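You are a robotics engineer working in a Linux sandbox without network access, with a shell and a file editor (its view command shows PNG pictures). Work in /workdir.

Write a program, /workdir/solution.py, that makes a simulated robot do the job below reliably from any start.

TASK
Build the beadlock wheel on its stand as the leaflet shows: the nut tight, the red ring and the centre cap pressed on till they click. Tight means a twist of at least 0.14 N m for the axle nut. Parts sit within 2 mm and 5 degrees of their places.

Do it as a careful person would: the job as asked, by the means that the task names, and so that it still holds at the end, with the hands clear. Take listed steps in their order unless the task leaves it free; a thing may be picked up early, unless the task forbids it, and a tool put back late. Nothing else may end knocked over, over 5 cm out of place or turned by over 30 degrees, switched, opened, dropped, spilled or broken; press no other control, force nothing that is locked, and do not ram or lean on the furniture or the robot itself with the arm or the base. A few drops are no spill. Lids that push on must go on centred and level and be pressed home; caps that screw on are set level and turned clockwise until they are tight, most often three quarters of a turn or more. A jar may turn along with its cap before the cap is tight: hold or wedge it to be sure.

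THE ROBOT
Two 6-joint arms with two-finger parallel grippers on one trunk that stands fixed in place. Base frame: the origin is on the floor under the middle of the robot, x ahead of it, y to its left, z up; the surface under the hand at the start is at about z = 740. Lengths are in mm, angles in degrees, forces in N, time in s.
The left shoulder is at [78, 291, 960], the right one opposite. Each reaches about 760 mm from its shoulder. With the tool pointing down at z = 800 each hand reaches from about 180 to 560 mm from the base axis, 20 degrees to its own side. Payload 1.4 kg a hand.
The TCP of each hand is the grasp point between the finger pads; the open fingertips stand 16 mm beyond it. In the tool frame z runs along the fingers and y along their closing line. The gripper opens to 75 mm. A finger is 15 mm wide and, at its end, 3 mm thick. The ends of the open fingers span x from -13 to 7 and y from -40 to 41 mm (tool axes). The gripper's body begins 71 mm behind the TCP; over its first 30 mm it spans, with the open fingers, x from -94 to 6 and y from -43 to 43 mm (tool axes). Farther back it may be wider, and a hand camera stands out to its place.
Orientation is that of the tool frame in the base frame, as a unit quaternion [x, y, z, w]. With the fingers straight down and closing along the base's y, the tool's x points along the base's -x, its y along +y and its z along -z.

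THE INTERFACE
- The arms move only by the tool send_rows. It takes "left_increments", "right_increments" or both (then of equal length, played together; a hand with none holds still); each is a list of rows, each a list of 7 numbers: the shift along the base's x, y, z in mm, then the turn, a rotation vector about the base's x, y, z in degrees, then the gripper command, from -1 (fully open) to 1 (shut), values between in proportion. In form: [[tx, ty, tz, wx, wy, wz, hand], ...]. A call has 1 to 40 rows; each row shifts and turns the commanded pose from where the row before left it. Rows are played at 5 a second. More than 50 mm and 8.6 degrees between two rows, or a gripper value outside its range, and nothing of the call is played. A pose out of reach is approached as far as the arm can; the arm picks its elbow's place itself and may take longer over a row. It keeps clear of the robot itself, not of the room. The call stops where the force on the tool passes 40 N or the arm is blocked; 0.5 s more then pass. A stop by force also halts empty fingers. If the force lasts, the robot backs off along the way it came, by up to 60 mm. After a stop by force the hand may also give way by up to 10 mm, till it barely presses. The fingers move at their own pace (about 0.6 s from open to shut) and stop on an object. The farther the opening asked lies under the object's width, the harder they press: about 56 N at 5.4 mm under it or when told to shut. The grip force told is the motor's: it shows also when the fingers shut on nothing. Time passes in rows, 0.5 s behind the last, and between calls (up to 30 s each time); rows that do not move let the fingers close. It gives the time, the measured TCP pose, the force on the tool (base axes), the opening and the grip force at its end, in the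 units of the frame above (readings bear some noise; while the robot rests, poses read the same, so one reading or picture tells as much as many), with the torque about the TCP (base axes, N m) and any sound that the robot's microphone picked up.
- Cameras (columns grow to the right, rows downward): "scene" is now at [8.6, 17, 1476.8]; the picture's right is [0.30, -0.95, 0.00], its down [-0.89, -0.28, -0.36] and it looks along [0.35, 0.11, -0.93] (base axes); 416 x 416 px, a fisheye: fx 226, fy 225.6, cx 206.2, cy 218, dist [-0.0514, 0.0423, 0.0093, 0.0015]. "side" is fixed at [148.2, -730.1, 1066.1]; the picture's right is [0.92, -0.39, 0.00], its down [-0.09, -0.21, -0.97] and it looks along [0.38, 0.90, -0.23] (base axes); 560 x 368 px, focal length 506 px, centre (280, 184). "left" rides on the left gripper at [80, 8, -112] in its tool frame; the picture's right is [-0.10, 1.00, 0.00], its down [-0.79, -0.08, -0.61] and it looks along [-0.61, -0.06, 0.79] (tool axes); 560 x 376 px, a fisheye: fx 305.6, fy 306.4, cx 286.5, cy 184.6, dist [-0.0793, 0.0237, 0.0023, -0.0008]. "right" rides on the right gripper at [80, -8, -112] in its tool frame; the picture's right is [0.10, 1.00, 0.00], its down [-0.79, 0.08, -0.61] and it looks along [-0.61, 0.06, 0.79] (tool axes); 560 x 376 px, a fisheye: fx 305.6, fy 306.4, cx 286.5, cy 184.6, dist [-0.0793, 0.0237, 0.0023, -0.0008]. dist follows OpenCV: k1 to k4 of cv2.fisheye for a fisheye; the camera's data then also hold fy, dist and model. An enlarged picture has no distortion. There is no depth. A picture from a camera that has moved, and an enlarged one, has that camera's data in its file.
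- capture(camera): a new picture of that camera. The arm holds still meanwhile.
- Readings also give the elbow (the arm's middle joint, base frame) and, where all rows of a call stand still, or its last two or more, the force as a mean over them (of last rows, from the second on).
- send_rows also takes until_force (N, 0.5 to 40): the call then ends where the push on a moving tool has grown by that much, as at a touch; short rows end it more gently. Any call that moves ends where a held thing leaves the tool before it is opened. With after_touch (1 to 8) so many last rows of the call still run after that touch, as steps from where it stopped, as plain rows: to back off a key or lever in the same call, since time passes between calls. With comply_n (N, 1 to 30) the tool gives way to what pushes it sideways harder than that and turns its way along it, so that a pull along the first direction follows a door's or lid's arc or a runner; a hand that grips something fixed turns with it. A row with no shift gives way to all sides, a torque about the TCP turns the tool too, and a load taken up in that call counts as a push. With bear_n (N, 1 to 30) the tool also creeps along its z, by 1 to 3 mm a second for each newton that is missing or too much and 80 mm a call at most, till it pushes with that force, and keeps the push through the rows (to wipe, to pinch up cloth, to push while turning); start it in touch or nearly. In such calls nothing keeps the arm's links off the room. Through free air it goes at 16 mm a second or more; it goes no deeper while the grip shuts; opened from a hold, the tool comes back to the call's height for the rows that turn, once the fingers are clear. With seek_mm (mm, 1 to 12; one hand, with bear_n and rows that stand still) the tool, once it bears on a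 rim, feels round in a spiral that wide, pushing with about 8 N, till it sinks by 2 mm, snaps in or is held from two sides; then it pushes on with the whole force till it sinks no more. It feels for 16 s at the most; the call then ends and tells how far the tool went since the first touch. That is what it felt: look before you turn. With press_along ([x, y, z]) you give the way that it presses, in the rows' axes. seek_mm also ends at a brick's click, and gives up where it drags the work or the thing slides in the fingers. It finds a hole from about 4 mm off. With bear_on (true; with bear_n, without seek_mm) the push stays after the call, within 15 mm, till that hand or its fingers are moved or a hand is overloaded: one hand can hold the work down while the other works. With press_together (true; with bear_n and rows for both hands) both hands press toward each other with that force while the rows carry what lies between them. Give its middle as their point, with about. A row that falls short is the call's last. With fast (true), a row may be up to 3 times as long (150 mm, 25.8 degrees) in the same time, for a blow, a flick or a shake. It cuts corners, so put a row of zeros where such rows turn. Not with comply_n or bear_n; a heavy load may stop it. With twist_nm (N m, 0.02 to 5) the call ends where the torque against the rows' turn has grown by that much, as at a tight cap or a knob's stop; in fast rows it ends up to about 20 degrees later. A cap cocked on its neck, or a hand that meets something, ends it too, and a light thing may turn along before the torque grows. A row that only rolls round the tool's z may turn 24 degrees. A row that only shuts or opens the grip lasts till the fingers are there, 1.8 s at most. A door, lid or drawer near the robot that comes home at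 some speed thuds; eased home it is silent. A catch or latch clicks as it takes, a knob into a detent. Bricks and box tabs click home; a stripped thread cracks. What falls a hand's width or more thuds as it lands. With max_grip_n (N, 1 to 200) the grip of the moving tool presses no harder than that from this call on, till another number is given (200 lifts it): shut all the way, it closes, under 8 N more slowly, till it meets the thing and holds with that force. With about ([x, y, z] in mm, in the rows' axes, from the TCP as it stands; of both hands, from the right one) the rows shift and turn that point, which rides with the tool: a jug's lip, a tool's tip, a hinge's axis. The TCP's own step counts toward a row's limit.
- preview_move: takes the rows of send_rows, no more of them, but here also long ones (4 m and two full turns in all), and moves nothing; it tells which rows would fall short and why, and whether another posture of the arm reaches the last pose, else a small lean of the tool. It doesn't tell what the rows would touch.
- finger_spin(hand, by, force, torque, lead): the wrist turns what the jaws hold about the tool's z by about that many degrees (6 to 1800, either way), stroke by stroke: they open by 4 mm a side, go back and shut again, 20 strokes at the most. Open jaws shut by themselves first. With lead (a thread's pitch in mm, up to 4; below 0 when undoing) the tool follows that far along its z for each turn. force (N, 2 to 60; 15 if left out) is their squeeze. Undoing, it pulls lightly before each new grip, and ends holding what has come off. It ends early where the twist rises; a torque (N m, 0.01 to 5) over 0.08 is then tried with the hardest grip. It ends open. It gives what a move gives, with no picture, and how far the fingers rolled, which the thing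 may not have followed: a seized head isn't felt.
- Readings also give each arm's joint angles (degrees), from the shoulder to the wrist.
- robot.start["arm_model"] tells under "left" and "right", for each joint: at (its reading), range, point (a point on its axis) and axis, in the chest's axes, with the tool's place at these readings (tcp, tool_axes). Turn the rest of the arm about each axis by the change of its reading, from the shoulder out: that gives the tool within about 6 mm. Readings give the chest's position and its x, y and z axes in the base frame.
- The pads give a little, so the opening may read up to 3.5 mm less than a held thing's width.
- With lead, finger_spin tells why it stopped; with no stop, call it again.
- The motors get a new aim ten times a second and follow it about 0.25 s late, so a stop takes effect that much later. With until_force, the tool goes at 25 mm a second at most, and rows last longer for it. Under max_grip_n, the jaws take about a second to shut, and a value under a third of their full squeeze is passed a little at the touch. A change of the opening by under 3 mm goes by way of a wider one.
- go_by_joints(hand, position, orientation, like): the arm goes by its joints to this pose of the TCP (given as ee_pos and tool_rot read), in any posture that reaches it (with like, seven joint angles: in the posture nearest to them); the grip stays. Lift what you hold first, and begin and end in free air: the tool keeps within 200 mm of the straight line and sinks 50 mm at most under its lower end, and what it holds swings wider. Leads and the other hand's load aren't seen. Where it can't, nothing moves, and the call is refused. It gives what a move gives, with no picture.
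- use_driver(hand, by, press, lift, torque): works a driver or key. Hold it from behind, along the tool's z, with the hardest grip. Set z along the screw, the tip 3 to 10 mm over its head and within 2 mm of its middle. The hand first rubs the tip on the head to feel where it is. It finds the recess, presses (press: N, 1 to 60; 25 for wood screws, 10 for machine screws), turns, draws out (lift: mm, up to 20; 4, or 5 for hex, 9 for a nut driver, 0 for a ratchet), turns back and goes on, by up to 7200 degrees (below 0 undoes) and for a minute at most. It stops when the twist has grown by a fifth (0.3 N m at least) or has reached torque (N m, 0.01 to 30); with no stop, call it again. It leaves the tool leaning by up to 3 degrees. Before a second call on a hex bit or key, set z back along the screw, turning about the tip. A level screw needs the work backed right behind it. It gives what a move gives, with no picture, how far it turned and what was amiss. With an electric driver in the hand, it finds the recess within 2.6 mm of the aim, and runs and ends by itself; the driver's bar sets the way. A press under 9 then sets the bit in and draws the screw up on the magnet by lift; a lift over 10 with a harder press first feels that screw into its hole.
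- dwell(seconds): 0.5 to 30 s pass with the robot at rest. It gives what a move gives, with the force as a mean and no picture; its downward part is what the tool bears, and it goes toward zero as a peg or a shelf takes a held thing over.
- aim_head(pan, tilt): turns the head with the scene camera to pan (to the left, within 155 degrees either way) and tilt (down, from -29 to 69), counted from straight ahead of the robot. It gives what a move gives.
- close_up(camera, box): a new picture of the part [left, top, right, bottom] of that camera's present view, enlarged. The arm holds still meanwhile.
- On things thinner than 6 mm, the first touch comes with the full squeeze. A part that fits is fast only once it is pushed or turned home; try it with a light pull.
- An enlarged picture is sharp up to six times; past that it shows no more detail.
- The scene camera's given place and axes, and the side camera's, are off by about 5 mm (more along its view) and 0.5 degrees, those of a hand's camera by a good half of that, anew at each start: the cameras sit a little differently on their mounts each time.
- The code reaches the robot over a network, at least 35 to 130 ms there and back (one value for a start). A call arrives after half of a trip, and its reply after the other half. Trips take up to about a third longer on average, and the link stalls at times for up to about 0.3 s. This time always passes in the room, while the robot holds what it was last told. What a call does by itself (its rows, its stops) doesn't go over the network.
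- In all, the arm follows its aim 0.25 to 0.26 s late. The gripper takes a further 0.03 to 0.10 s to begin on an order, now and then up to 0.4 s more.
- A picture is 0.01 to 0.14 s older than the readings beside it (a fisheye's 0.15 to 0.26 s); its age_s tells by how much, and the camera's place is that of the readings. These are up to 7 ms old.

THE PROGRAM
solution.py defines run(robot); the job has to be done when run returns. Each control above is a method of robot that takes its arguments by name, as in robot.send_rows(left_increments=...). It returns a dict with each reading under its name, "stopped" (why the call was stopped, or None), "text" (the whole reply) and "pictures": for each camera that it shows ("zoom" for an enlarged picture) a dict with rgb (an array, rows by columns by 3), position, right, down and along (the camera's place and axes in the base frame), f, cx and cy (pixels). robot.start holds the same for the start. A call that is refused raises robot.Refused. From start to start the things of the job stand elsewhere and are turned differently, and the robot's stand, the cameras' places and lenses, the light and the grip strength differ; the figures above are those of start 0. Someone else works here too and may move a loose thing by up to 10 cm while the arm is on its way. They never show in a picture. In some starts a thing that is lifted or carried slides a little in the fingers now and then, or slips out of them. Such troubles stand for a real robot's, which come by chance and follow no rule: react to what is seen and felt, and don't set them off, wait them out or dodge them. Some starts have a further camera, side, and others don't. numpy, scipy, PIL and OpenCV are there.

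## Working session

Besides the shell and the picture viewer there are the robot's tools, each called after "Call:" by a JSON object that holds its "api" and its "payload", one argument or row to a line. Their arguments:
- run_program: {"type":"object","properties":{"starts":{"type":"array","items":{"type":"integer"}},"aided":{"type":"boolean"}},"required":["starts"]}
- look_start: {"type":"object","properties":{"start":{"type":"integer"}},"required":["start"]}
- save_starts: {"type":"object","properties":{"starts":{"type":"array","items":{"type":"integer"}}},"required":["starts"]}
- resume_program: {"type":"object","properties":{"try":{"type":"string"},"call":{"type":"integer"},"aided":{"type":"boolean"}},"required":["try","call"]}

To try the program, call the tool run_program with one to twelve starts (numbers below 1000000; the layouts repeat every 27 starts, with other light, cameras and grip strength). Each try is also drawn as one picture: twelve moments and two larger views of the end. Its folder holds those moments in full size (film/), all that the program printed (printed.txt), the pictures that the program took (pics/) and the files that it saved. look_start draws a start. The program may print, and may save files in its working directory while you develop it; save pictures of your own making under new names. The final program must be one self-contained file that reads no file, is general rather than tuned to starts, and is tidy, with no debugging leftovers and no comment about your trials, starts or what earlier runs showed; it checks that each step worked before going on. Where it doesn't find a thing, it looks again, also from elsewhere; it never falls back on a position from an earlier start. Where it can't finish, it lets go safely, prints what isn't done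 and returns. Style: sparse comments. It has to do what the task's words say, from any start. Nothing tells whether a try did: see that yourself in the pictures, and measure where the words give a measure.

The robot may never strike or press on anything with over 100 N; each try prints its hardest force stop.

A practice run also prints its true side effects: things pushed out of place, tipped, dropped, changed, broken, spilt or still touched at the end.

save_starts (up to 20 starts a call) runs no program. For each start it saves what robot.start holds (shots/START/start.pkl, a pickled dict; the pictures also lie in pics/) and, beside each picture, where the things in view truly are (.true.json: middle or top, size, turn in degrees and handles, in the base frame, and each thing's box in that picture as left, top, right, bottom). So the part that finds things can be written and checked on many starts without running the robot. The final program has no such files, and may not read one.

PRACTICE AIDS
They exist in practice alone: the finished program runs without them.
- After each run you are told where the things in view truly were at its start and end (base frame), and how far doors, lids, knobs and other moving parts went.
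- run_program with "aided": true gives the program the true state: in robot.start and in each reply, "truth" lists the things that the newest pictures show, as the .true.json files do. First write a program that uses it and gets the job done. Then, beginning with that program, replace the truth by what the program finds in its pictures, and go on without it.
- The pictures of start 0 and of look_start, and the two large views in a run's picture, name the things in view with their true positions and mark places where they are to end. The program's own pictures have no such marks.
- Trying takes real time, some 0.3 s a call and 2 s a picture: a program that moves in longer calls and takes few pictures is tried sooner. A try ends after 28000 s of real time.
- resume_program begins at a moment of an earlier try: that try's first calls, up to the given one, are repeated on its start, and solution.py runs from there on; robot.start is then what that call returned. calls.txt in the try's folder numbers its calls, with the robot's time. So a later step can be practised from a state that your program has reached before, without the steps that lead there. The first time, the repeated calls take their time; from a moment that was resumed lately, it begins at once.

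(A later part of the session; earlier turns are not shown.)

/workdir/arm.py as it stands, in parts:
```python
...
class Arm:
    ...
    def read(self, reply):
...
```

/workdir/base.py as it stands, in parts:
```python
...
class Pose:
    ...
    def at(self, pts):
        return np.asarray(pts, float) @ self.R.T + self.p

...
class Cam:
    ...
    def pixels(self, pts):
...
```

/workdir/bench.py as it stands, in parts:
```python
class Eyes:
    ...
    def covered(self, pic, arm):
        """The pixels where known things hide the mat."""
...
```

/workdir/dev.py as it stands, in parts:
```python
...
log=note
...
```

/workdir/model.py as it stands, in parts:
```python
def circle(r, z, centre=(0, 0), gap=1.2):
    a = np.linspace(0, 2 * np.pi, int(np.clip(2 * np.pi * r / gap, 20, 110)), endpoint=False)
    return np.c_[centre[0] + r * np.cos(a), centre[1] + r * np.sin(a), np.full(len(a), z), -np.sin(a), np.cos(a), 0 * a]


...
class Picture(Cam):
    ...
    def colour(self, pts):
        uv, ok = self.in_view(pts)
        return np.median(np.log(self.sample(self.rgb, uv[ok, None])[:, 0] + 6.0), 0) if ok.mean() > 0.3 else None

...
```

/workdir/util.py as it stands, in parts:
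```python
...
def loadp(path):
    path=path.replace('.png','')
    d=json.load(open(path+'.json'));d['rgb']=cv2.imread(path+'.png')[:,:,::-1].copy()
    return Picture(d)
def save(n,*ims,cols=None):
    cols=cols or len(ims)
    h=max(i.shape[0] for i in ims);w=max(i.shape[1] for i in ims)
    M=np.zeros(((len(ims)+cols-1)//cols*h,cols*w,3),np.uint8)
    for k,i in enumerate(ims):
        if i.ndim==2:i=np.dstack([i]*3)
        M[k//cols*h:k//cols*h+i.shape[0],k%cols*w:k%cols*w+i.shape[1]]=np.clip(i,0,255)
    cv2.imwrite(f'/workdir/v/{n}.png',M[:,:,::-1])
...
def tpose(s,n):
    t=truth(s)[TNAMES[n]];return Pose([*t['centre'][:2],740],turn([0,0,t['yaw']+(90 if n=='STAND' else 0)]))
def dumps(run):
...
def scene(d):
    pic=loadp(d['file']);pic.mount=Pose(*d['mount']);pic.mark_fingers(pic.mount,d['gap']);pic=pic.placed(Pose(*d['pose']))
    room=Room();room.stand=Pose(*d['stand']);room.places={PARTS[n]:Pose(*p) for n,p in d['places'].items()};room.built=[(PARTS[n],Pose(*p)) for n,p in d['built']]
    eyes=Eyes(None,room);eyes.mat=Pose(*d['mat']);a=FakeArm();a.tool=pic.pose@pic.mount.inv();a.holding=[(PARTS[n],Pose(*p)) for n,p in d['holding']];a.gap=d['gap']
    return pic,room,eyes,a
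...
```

```bash
cd /workdir && cat > t40.py <<'E'
from util import *
for run in sorted(glob.glob('runs/04[0-2]_*')):
    r=os.path.basename(run)
    try: D=dumps(r)
    except Exception as e: print(r,e);continue
    for side in ('left','right'):
        ds=[d for d in D if d['side']==side and d['f']<320][:6]
        if not ds: continue
        F=[];M=[]
        for d in ds:
            pic,room,eyes,a=scene(d)
            f=cv2.erode(pic.hand[2],np.ones((25,25),np.uint8))>0
            F.append(np.median(pic.rgb[f],axis=0))
            pts=room.stand.at([(x,y,0) for x in range(-150,70,10) for y in range(-150,151,10) if max(abs(x),abs(y))>75])
            uv=pic.pixels(pts);ok=(uv>2).all(1)&(uv<370).all(1)&((pts-pic.p)@pic.R[:,2]>10)
            u,v=uv[ok].astype(int).T;k=~eyes.covered(pic,a)[v,u]
            if k.sum()>20: M.append(np.median(pic.rgb[v[k],u[k]],axis=0))
        F=np.median(F,axis=0);M=np.median(M,axis=0)
        print(r,side.ljust(5),F,M,'b/r fing %.2f mat %.2f ratio %.2f'%(F[2]/F[0],M[2]/M[0],M[2]/M[0]/(F[2]/F[0])),' g/r %.2f %.2f'%(F[1]/F[0],M[1]/M[0]))
E
python3 t40.py
```

```text
040_start54 left  [41. 42. 43.] [ 94. 105. 113.] b/r fing 1.05 mat 1.20 ratio 1.15  g/r 1.02 1.12
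040_start54 right [44. 44. 45.] [103.5 116.  126.5] b/r fing 1.02 mat 1.22 ratio 1.20  g/r 1.00 1.12
041_start108 left  [23.5 24.  23.5] [ 88.  97. 101.] b/r fing 1.00 mat 1.15 ratio 1.15  g/r 1.02 1.10
041_start108 right [31.  31.5 29. ] [ 88. 101. 109.] b/r fing 0.94 mat 1.24 ratio 1.32  g/r 1.02 1.15
041_start109 left  [26.5 29.5 32.5] [73.  85.  95.5] b/r fing 1.23 mat 1.31 ratio 1.07  g/r 1.11 1.16
041_start109 right [31.  33.5 36. ] [66.  78.5 88.5] b/r fing 1.16 mat 1.34 ratio 1.15  g/r 1.08 1.19
041_start110 left  [23.5 25.  25. ] [66.  76.  80.5] b/r fing 1.06 mat 1.22 ratio 1.15  g/r 1.06 1.15
041_start110 right [34. 37. 37.] [77. 92. 99.] b/r fing 1.09 mat 1.29 ratio 1.18  g/r 1.09 1.19
041_start111 left  [20.5 19.  17.5] [91.  92.5 91.5] b/r fing 0.85 mat 1.01 ratio 1.18  g/r 0.93 1.02
041_start111 right [35.  34.5 32. ] [125.   134.25 137.25] b/r fing 0.91 mat 1.10 ratio 1.20  g/r 0.99 1.07
041_start112 left  [28. 29. 29.] [78.75 87.75 93.  ] b/r fing 1.04 mat 1.18 ratio 1.14  g/r 1.04 1.11
041_start112 right [34.  34.  33.5] [61.  68.5 72. ] b/r fing 0.99 mat 1.18 ratio 1.20  g/r 1.00 1.12
041_start114 left  [43.  41.5 44. ] [112.   119.   135.75] b/r fing 1.02 mat 1.21 ratio 1.18  g/r 0.97 1.06
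041_start114 right [49.  48.  47.5] [100.  110.  119.5] b/r fing 0.97 mat 1.20 ratio 1.23  g/r 0.98 1.10
041_start115 left  [27.5 28.  26.5] [ 98. 106. 108.] b/r fing 0.96 mat 1.10 ratio 1.14  g/r 1.02 1.08
041_start115 right [27.  29.  28.5] [56.  65.5 68. ] b/r fing 1.06 mat 1.21 ratio 1.15  g/r 1.07 1.17
041_start119 left  [18.5 22.5 25. ] [ 83. 103. 117.] b/r fing 1.35 mat 1.41 ratio 1.04  g/r 1.22 1.24
041_start119 right [33. 33. 33.] [58. 65. 69.] b/r fing 1.00 mat 1.19 ratio 1.19  g/r 1.00 1.12
041_start122 left  [34.  33.  31.5] [ 94.5  99.5 102. ] b/r fing 0.93 mat 1.08 ratio 1.17  g/r 0.97 1.05
041_start122 right [33.5 33.  31.5] [87. 92. 96.] b/r fing 0.94 mat 1.10 ratio 1.17  g/r 0.99 1.06
041_start124 left  [32. 32. 30.] [77.25 85.   86.75] b/r fing 0.94 mat 1.12 ratio 1.20  g/r 1.00 1.10
041_start124 right [32. 33. 31.] [68.5 77.  79. ] b/r fing 0.97 mat 1.15 ratio 1.19  g/r 1.03 1.12
041_start127 left  [21.5 24.  27.5] [ 74.75  86.75 101.5 ] b/r fing 1.28 mat 1.36 ratio 1.06  g/r 1.12 1.16
041_start127 right [29.5 28.5 29.5] [63. 71. 80.] b/r fing 1.00 mat 1.27 ratio 1.27  g/r 0.97 1.13
041_start129 left  [38.  41.  41.5] [ 80.25  95.25 102.5 ] b/r fing 1.09 mat 1.28 ratio 1.17  g/r 1.08 1.19
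041_start129 right [37. 38. 40.] [70. 79. 87.] b/r fing 1.08 mat 1.24 ratio 1.15  g/r 1.03 1.13
042_start137 left  [28.5 34.  37. ] [117.  145.  169.5] b/r fing 1.30 mat 1.45 ratio 1.12  g/r 1.19 1.24
042_start137 right [34. 35. 37.] [104.  121.  141.5] b/r fing 1.09 mat 1.36 ratio 1.25  g/r 1.03 1.16
042_start138 left  [17.5 16.5 15. ] [64.25 67.75 68.5 ] b/r fing 0.86 mat 1.07 ratio 1.24  g/r 0.94 1.05
042_start138 right [32.5 30.  27. ] [82.5 86.  87. ] b/r fing 0.83 mat 1.05 ratio 1.27  g/r 0.92 1.04
042_start140 left  [23.  24.  23.5] [106.5 118.5 123. ] b/r fing 1.02 mat 1.15 ratio 1.13  g/r 1.04 1.11
042_start140 right [25.5 23.5 21. ] [68. 73. 79.] b/r fing 0.82 mat 1.16 ratio 1.41  g/r 0.92 1.07
042_start143 left  [27.5 28.5 29. ] [ 98. 110. 120.] b/r fing 1.05 mat 1.22 ratio 1.16  g/r 1.04 1.12
042_start143 right [31. 32. 31.] [65. 75. 83.] b/r fing 1.00 mat 1.28 ratio 1.28  g/r 1.03 1.15
042_start145 left  [24.  25.  26.5] [119.25 133.25 151.  ] b/r fing 1.10 mat 1.27 ratio 1.15  g/r 1.04 1.12
042_start145 right [39. 37. 36.] [127. 137. 146.] b/r fing 0.92 mat 1.15 ratio 1.25  g/r 0.95 1.08
042_start149 left  [28. 27. 27.] [111.5 119.5 123.5] b/r fing 0.96 mat 1.11 ratio 1.15  g/r 0.96 1.07
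042_start149 right [26.  25.5 24. ] [86.5 94.  95. ] b/r fing 0.92 mat 1.10 ratio 1.19  g/r 0.98 1.09
042_start152 left  [26. 17. 13.] [69.5 56.  49.5] b/r fing 0.50 mat 0.71 ratio 1.42  g/r 0.65 0.81
042_start152 right [30. 29. 28.] [54. 60. 63.] b/r fing 0.93 mat 1.17 ratio 1.25  g/r 0.97 1.11
042_start153 left  [28.  30.5 31.5] [ 88.5 102.  111. ] b/r fing 1.12 mat 1.25 ratio 1.11  g/r 1.09 1.15
042_start153 right [34. 34. 33.] [ 85.5  96.  105. ] b/r fing 0.97 mat 1.23 ratio 1.27  g/r 1.00 1.12
042_start156 left  [22.  20.5 19. ] [108.5 114.  116.5] b/r fing 0.86 mat 1.07 ratio 1.24  g/r 0.93 1.05
042_start156 right [36. 32. 25.] [134.5 143.5 146. ] b/r fing 0.69 mat 1.09 ratio 1.56  g/r 0.89 1.07
042_start159 left  [22.  23.5 25. ] [110.  124.5 141.5] b/r fing 1.14 mat 1.29 ratio 1.13  g/r 1.07 1.13
042_start159 right [40. 36. 32.] [128.   138.5  148.25] b/r fing 0.80 mat 1.16 ratio 1.45  g/r 0.90 1.08
042_start164 left  [34.5 35.5 34.5] [ 85.5   96.25 101.  ] b/r fing 1.00 mat 1.18 ratio 1.18  g/r 1.03 1.13
042_start164 right [36. 38. 37.] [ 84.  95. 101.] b/r fing 1.03 mat 1.20 ratio 1.17  g/r 1.06 1.13
042_start165 left  [23.5 22.5 20.5] [71.  76.5 78.5] b/r fing 0.87 mat 1.11 ratio 1.27  g/r 0.96 1.08
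042_start165 right [30.5 31.5 31.5] [ 88.5  97.  105. ] b/r fing 1.03 mat 1.19 ratio 1.15  g/r 1.03 1.10
```

```bash
cd /workdir && cat > t41.py <<'E'
from util import *
import re
def lc(c): return np.array([c[0]-c[1],c[2]-c[1]])
rows=[]
for run in sorted(glob.glob('runs/0[34]*_start*')):
    s=int(run.split('start')[1])
    sc=sorted(glob.glob(run+'/pics/*_scene.png'))
    if len(sc)<2: continue
    pic=loadp(sc[1]);p0=loadp(sc[0])
    st=tpose(s,'STAND')
    plate=np.array([(x,y,868) for x in range(70,141,10) for y in range(-150,151,15)])
    c=pic.colour(plate);m=pic.colour(st.at(np.vstack([circle(r,0,gap=6)[:,:3] for r in (85,100)])))
    c0=p0.colour(plate)
    print(os.path.basename(run).ljust(13),'plate',np.exp(c).round(),lc(c),lc(c0),'mat',lc(m),'diff',lc(m)-lc(c))
    rows.append(np.r_[lc(m),lc(m)-lc(c)])
rows=np.array(rows);print(rows.mean(0),rows.std(0),rows.min(0),rows.max(0))
E
python3 t41.py | tail -50; ls shots | wc -l
```

```text
030_start2    plate [120. 114. 103.] [ 0.05 -0.1 ] [ 0.04 -0.1 ] mat [-0.05 -0.03] diff [-0.1   0.07]
031_start32   plate [61. 62. 61.] [-0.01 -0.02] [-0.01 -0.02] mat [-0.12  0.05] diff [-0.11  0.06]
031_start40   plate [67. 68. 67.] [-0.01 -0.01] [ 0.   -0.01] mat [-0.11  0.08] diff [-0.1   0.09]
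032_start32   plate [61. 62. 61.] [-0.02 -0.02] [-0.01 -0.02] mat [-0.13  0.05] diff [-0.11  0.06]
032_start40   plate [67. 68. 67.] [-0.01 -0.01] [ 0.   -0.01] mat [-0.11  0.08] diff [-0.1   0.09]
033_start32   plate [61. 62. 61.] [-0.02 -0.02] [-0.01 -0.02] mat [-0.13  0.05] diff [-0.11  0.07]
034_start35   plate [74. 73. 69.] [ 0.02 -0.06] [ 0.03 -0.06] mat [-0.08  0.01] diff [-0.1   0.06]
034_start44   plate [74. 72. 71.] [ 0.03 -0.01] [ 0.01 -0.02] mat [-0.11  0.05] diff [-0.13  0.07]
034_start47   plate [92. 87. 80.] [ 0.06 -0.08] [ 0.05 -0.08] mat [-0.07 -0.01] diff [-0.13  0.08]
035_start54   plate [91. 89. 90.] [0.02 0.01] [0.01 0.01] mat [-0.09  0.07] diff [-0.12  0.06]
035_start59   plate [40. 44. 45.] [-0.1   0.02] [-0.05  0.05] mat [-0.2   0.08] diff [-0.1   0.06]
035_start63   plate [63. 63. 60.] [ 0.   -0.05] [ 0.   -0.05] mat [-0.1   0.02] diff [-0.1   0.06]
035_start64   plate [94. 94. 96.] [0.   0.02] [0.   0.02] mat [-0.1   0.08] diff [-0.1   0.06]
035_start66   plate [109. 105. 100.] [ 0.04 -0.04] [ 0.04 -0.04] mat [-0.08  0.03] diff [-0.11  0.08]
035_start69   plate [72. 71. 73.] [0.01 0.03] [0.03 0.04] mat [-0.09  0.09] diff [-0.1   0.07]
035_start72   plate [92. 90. 90.] [0.02 0.  ] [ 0.01 -0.01] mat [-0.09  0.06] diff [-0.11  0.06]
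035_start76   plate [94. 90. 94.] [0.04 0.04] [0.03 0.05] mat [-0.09  0.11] diff [-0.13  0.07]
035_start77   plate [97. 92. 88.] [ 0.05 -0.04] [ 0.05 -0.03] mat [-0.06  0.01] diff [-0.11  0.06]
035_start78   plate [73. 69. 65.] [ 0.06 -0.06] [ 0.06 -0.06] mat [-0.05  0.01] diff [-0.1   0.07]
035_start79   plate [96. 91. 85.] [ 0.05 -0.07] [ 0.06 -0.08] mat [-0.05  0.  ] diff [-0.1   0.07]
035_start80   plate [59. 61. 65.] [-0.03  0.07] [-0.03  0.06] mat [-0.13  0.14] diff [-0.1   0.07]
041_start108  plate [90. 87. 84.] [ 0.03 -0.04] [ 0.04 -0.02] mat [-0.08  0.02] diff [-0.11  0.06]
041_start109  plate [59. 58. 58.] [0.02 0.  ] [0.02 0.02] mat [-0.1   0.08] diff [-0.12  0.08]
041_start110  plate [45. 46. 45.] [-0.02 -0.01] [-0.03  0.  ] mat [-0.12  0.06] diff [-0.1   0.07]
041_start111  plate [80. 73. 67.] [ 0.09 -0.09] [ 0.07 -0.09] mat [-0.02 -0.01] diff [-0.11  0.08]
041_start112  plate [77. 75. 73.] [ 0.03 -0.03] [ 0.01 -0.03] mat [-0.09  0.06] diff [-0.12  0.08]
041_start114  plate [57. 58. 60.] [-0.02  0.03] [-0.04  0.03] mat [-0.14  0.1 ] diff [-0.12  0.06]
041_start115  plate [69. 65. 60.] [ 0.06 -0.08] [ 0.04 -0.08] mat [-0.07 -0.02] diff [-0.13  0.06]
041_start119  plate [61. 63. 63.] [-0.03  0.  ] [-0.02  0.02] mat [-0.15  0.08] diff [-0.12  0.08]
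041_start122  plate [77. 69. 65.] [ 0.11 -0.06] [ 0.11 -0.06] mat [-0.01  0.02] diff [-0.12  0.08]
041_start124  plate [63. 62. 59.] [ 0.01 -0.05] [ 0.   -0.05] mat [-0.11  0.02] diff [-0.12  0.07]
041_start127  plate [77. 76. 84.] [0.01 0.1 ] [0.01 0.08] mat [-0.1   0.14] diff [-0.12  0.04]
041_start129  plate [58. 57. 56.] [ 0.02 -0.02] [ 0.03 -0.02] mat [-0.09  0.07] diff [-0.11  0.09]
042_start137  plate [101. 104. 110.] [-0.03  0.06] [-0.03  0.06] mat [-0.13  0.1 ] diff [-0.1   0.05]
042_start138  plate [53. 50. 48.] [ 0.06 -0.04] [ 0.04 -0.04] mat [-0.04  0.02] diff [-0.1   0.06]
042_start140  plate [101.  99.  95.] [ 0.02 -0.04] [ 0.02 -0.04] mat [-0.09  0.02] diff [-0.11  0.05]
042_start143  plate [66. 66. 68.] [0.01 0.03] [0.   0.03] mat [-0.1   0.08] diff [-0.11  0.05]
042_start145  plate [85. 85. 84.] [ 0.01 -0.01] [ 0.01 -0.01] mat [-0.09  0.06] diff [-0.1   0.07]
042_start149  plate [83. 82. 80.] [ 0.01 -0.02] [ 0.01 -0.01] mat [-0.09  0.06] diff [-0.11  0.08]
042_start152  plate [53. 50. 49.] [ 0.06 -0.02] [ 0.03 -0.01] mat [-0.06  0.05] diff [-0.12  0.08]
042_start153  plate [57. 58. 58.] [-0.01  0.  ] [0.   0.02] mat [-0.1  0.1] diff [-0.09  0.1 ]
042_start156  plate [97. 89. 83.] [ 0.09 -0.07] [ 0.08 -0.06] mat [-0.02  0.  ] diff [-0.1   0.07]
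042_start159  plate [103. 101. 108.] [0.02 0.07] [0.01 0.06] mat [-0.08  0.11] diff [-0.1   0.04]
042_start164  plate [58. 57. 55.] [ 0.02 -0.04] [ 0.02 -0.04] mat [-0.09  0.04] diff [-0.11  0.07]
042_start165  plate [56. 54. 55.] [0.04 0.02] [0.06 0.06] mat [-0.07  0.11] diff [-0.11  0.09]
[-0.09  0.05 -0.11  0.07] [0.04 0.04 0.01 0.01] [-0.2  -0.03 -0.13  0.04] [-0.01  0.14 -0.09  0.1 ]
28
```

```bash
cd /workdir && cat > t42.py <<'E'
from util import *
import re
names=['RING','NUT','TYRE','BACK','FRONT','BRASS','CAP','HUB']
good={n:[] for n in names};bad=[]
for run in sorted(glob.glob('runs/0[34]*_start*')):
    s=int(run.split('start')[1])
    if not os.path.exists(run+'/log.txt'): continue
    L=open(run+'/log.txt').read().split('\n')
    i=[k for k,l in enumerate(L) if l.startswith('survey')]
    if not i: continue
    i=i[-1];v=[float(x) for x in re.findall(r'-?[\d.]+',L[i])]
    off=np.array(v[1:3])-tpose(s,'STAND').p[:2]
    print(os.path.basename(run),s%27,'stand',v[-1],off,end=' ')
    for n,l in zip(names,L[i+1:]):
        v=[float(x) for x in re.findall(r'-?[\d.]+',l)]
        e=np.linalg.norm(np.array(v[:2])-off-tpose(s,n).p[:2]) if len(v)>2 else 999
        if e>15: print(n,v[-1],round(e),end='; ')
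        else: good[n].append(v[-1])
    print()
for n in names: print(n,np.percentile(good[n],[0,5,20,50,100]))
E
python3 t42.py
```

```text
030_start2 2 stand 0.67 [-5.87  3.88] 
031_start32 5 stand 0.63 [-4.04 -4.6 ] 
031_start40 13 stand 0.45 [0.42 8.85] 
032_start32 5 stand 0.62 [-4.3  -4.69] 
032_start40 13 stand 0.45 [0.42 8.85] 
033_start32 5 stand 0.62 [-3.94 -4.58] 
034_start35 8 stand 0.61 [3.22 2.99] 
034_start44 17 stand 0.55 [ 7.5  -0.12] TYRE 0.37 315; HUB 0.32 55; 
034_start47 20 stand 0.54 [5.5  5.93] 
035_start54 0 stand 0.61 [-2.73 10.48] 
035_start59 5 stand 0.48 [ 1.78 13.92] HUB 0.39 161; 
035_start63 9 stand 0.51 [-2.49  0.91] 
035_start64 10 stand 0.61 [7.06 8.28] 
035_start66 12 stand 0.55 [9.32 1.08] 
035_start69 15 stand 0.63 [-15.16   0.73] 
035_start72 18 stand 0.66 [-17.48   0.11] 
035_start76 22 stand 0.59 [-3.74  7.66] 
035_start77 23 stand 0.63 [-1.34  1.12] 
035_start78 24 stand 0.62 [0.67 0.15] 
035_start79 25 stand 0.64 [ 3.82 -5.19] 
035_start80 26 stand 0.63 [-3.8  2.6] 
041_start108 0 stand 0.61 [0.97 6.01] 
041_start109 1 stand 0.6 [-0.41  8.28] 
041_start110 2 stand 0.57 [11.67  3.5 ] 
041_start111 3 stand 0.68 [10.19 -1.41] 
041_start112 4 stand 0.51 [7.37 2.5 ] 
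041_start114 6 stand 0.59 [-0.98 -3.3 ] 
041_start115 7 stand 0.5 [7.9  1.58] 
041_start119 11 stand 0.53 [6.61 6.17] 
041_start122 14 stand 0.52 [3.19 5.54] 
041_start124 16 stand 0.53 [3.  0.5] 
041_start127 19 stand 0.53 [ 3.86 -5.68] 
041_start129 21 stand 0.52 [-1.12 -2.17] 
042_start137 2 stand 0.66 [-3.15  2.9 ] 
042_start138 3 stand 0.65 [-7.35 -5.43] 
042_start140 5 stand 0.55 [ 7.06 -8.17] 
042_start143 8 stand 0.53 [14.05  5.36] HUB 0.6 446; 
042_start145 10 stand 0.69 [4.01 6.16] 
042_start149 14 stand 0.42 [15.5  0.4] 
042_start152 17 stand 0.35 [ 0.11 -1.33] TYRE 0.38 319; HUB 0.25 294; 
042_start153 18 stand 0.65 [ 5.12 -2.17] 
042_start156 21 stand 0.43 [10.71 12.52] 
042_start159 24 stand 0.63 [11.16  1.36] 
042_start164 2 stand 0.56 [ 3.19 -7.9 ] 
042_start165 3 stand 0.53 [ 0.8  -2.52] 
RING [0.65 0.75 0.79 0.82 0.87]
NUT [0.6  0.64 0.68 0.69 0.81]
TYRE [0.49 0.51 0.54 0.58 0.75]
BACK [0.57 0.6  0.64 0.67 0.73]
FRONT [0.49 0.49 0.56 0.59 0.74]
BRASS [0.33 0.35 0.62 0.71 0.82]
CAP [0.72 0.75 0.77 0.78 0.83]
HUB [0.35 0.35 0.38 0.44 0.62]
```

Call:
{"api": "save_starts", "payload": {
  "starts": [5000,5001,5002,5003,5004,5005,5006,5007,5008,5009,5010,5011,5012,5013,5014,5015,5016,5017,5018,5019]
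}}

```text
shots/5000: start.pkl, pics/000_scene.true.json, pics/000_right.true.json, pics/000_left.true.json, pics/000_side.true.json
shots/5001: start.pkl, pics/000_scene.true.json, pics/000_right.true.json, pics/000_left.true.json, pics/000_side.true.json
shots/5002: start.pkl, pics/000_scene.true.json, pics/000_right.true.json, pics/000_left.true.json, pics/000_side.true.json
shots/5003: start.pkl, pics/000_scene.true.json, pics/000_right.true.json, pics/000_left.true.json, pics/000_side.true.json
shots/5004: start.pkl, pics/000_scene.true.json, pics/000_right.true.json, pics/000_left.true.json, pics/000_side.true.json
shots/5005: start.pkl, pics/000_scene.true.json, pics/000_right.true.json, pics/000_left.true.json, pics/000_side.true.json
shots/5006: start.pkl, pics/000_scene.true.json, pics/000_right.true.json, pics/000_left.true.json, pics/000_side.true.json
shots/5007: start.pkl, pics/000_scene.true.json, pics/000_right.true.json, pics/000_left.true.json, pics/000_side.true.json
shots/5008: start.pkl, pics/000_scene.true.json, pics/000_right.true.json, pics/000_left.true.json, pics/000_side.true.json
shots/5009: start.pkl, pics/000_scene.true.json, pics/000_right.true.json, pics/000_left.true.json, pics/000_side.true.json
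shots/5010: start.pkl, pics/000_scene.true.json, pics/000_right.true.json, pics/000_left.true.json, pics/000_side.true.json
shots/5011: start.pkl, pics/000_scene.true.json, pics/000_right.true.json, pics/000_left.true.json, pics/000_side.true.json
shots/5012: start.pkl, pics/000_scene.true.json, pics/000_right.true.json, pics/000_left.true.json, pics/000_side.true.json
shots/5013: start.pkl, pics/000_scene.true.json, pics/000_right.true.json, pics/000_left.true.json, pics/000_side.true.json
shots/5014: start.pkl, pics/000_scene.true.json, pics/000_right.true.json, pics/000_left.true.json, pics/000_side.true.json
shots/5015: start.pkl, pics/000_scene.true.json, pics/000_right.true.json, pics/000_left.true.json, pics/000_side.true.json
shots/5016: start.pkl, pics/000_scene.true.json, pics/000_right.true.json, pics/000_left.true.json, pics/000_side.true.json
shots/5017: start.pkl, pics/000_scene.true.json, pics/000_right.true.json, pics/000_left.true.json, pics/000_side.true.json
shots/5018: start.pkl, pics/000_scene.true.json, pics/000_right.true.json, pics/000_left.true.json, pics/000_side.true.json
shots/5019: start.pkl, pics/000_scene.true.json, pics/000_right.true.json, pics/000_left.true.json, pics/000_side.true.json
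```

```bash
cd /workdir && cat > t43.py <<'E'
from util import *
ims=[]
for s in range(5000,5020):
    for c in ('scene','left','right'):
        im=cv2.imread(f'shots/{s}/pics/000_{c}.png')[:,:,::-1]
        im=cv2.resize(im,(170,120),interpolation=cv2.INTER_AREA).copy();cv2.putText(im,f'{s}',(2,10),0,.35,(255,0,255),1);ims.append(im)
for c in ('scene','left','right'):
    ims.append(cv2.resize(cv2.imread(f'runs/042_start152/pics/000_{c}.png')[:,:,::-1],(170,120),interpolation=cv2.INTER_AREA))
save('a',*ims,cols=9)
ims=[]
for f in sorted(glob.glob('runs/042_start143/pics/*_zoom.png'))[:8]: ims.append(cv2.resize(cv2.imread(f)[:,:,::-1],(380,380)))
save('b',*ims,cols=4)
E
python3 t43.py
```

```text
(no output)
```

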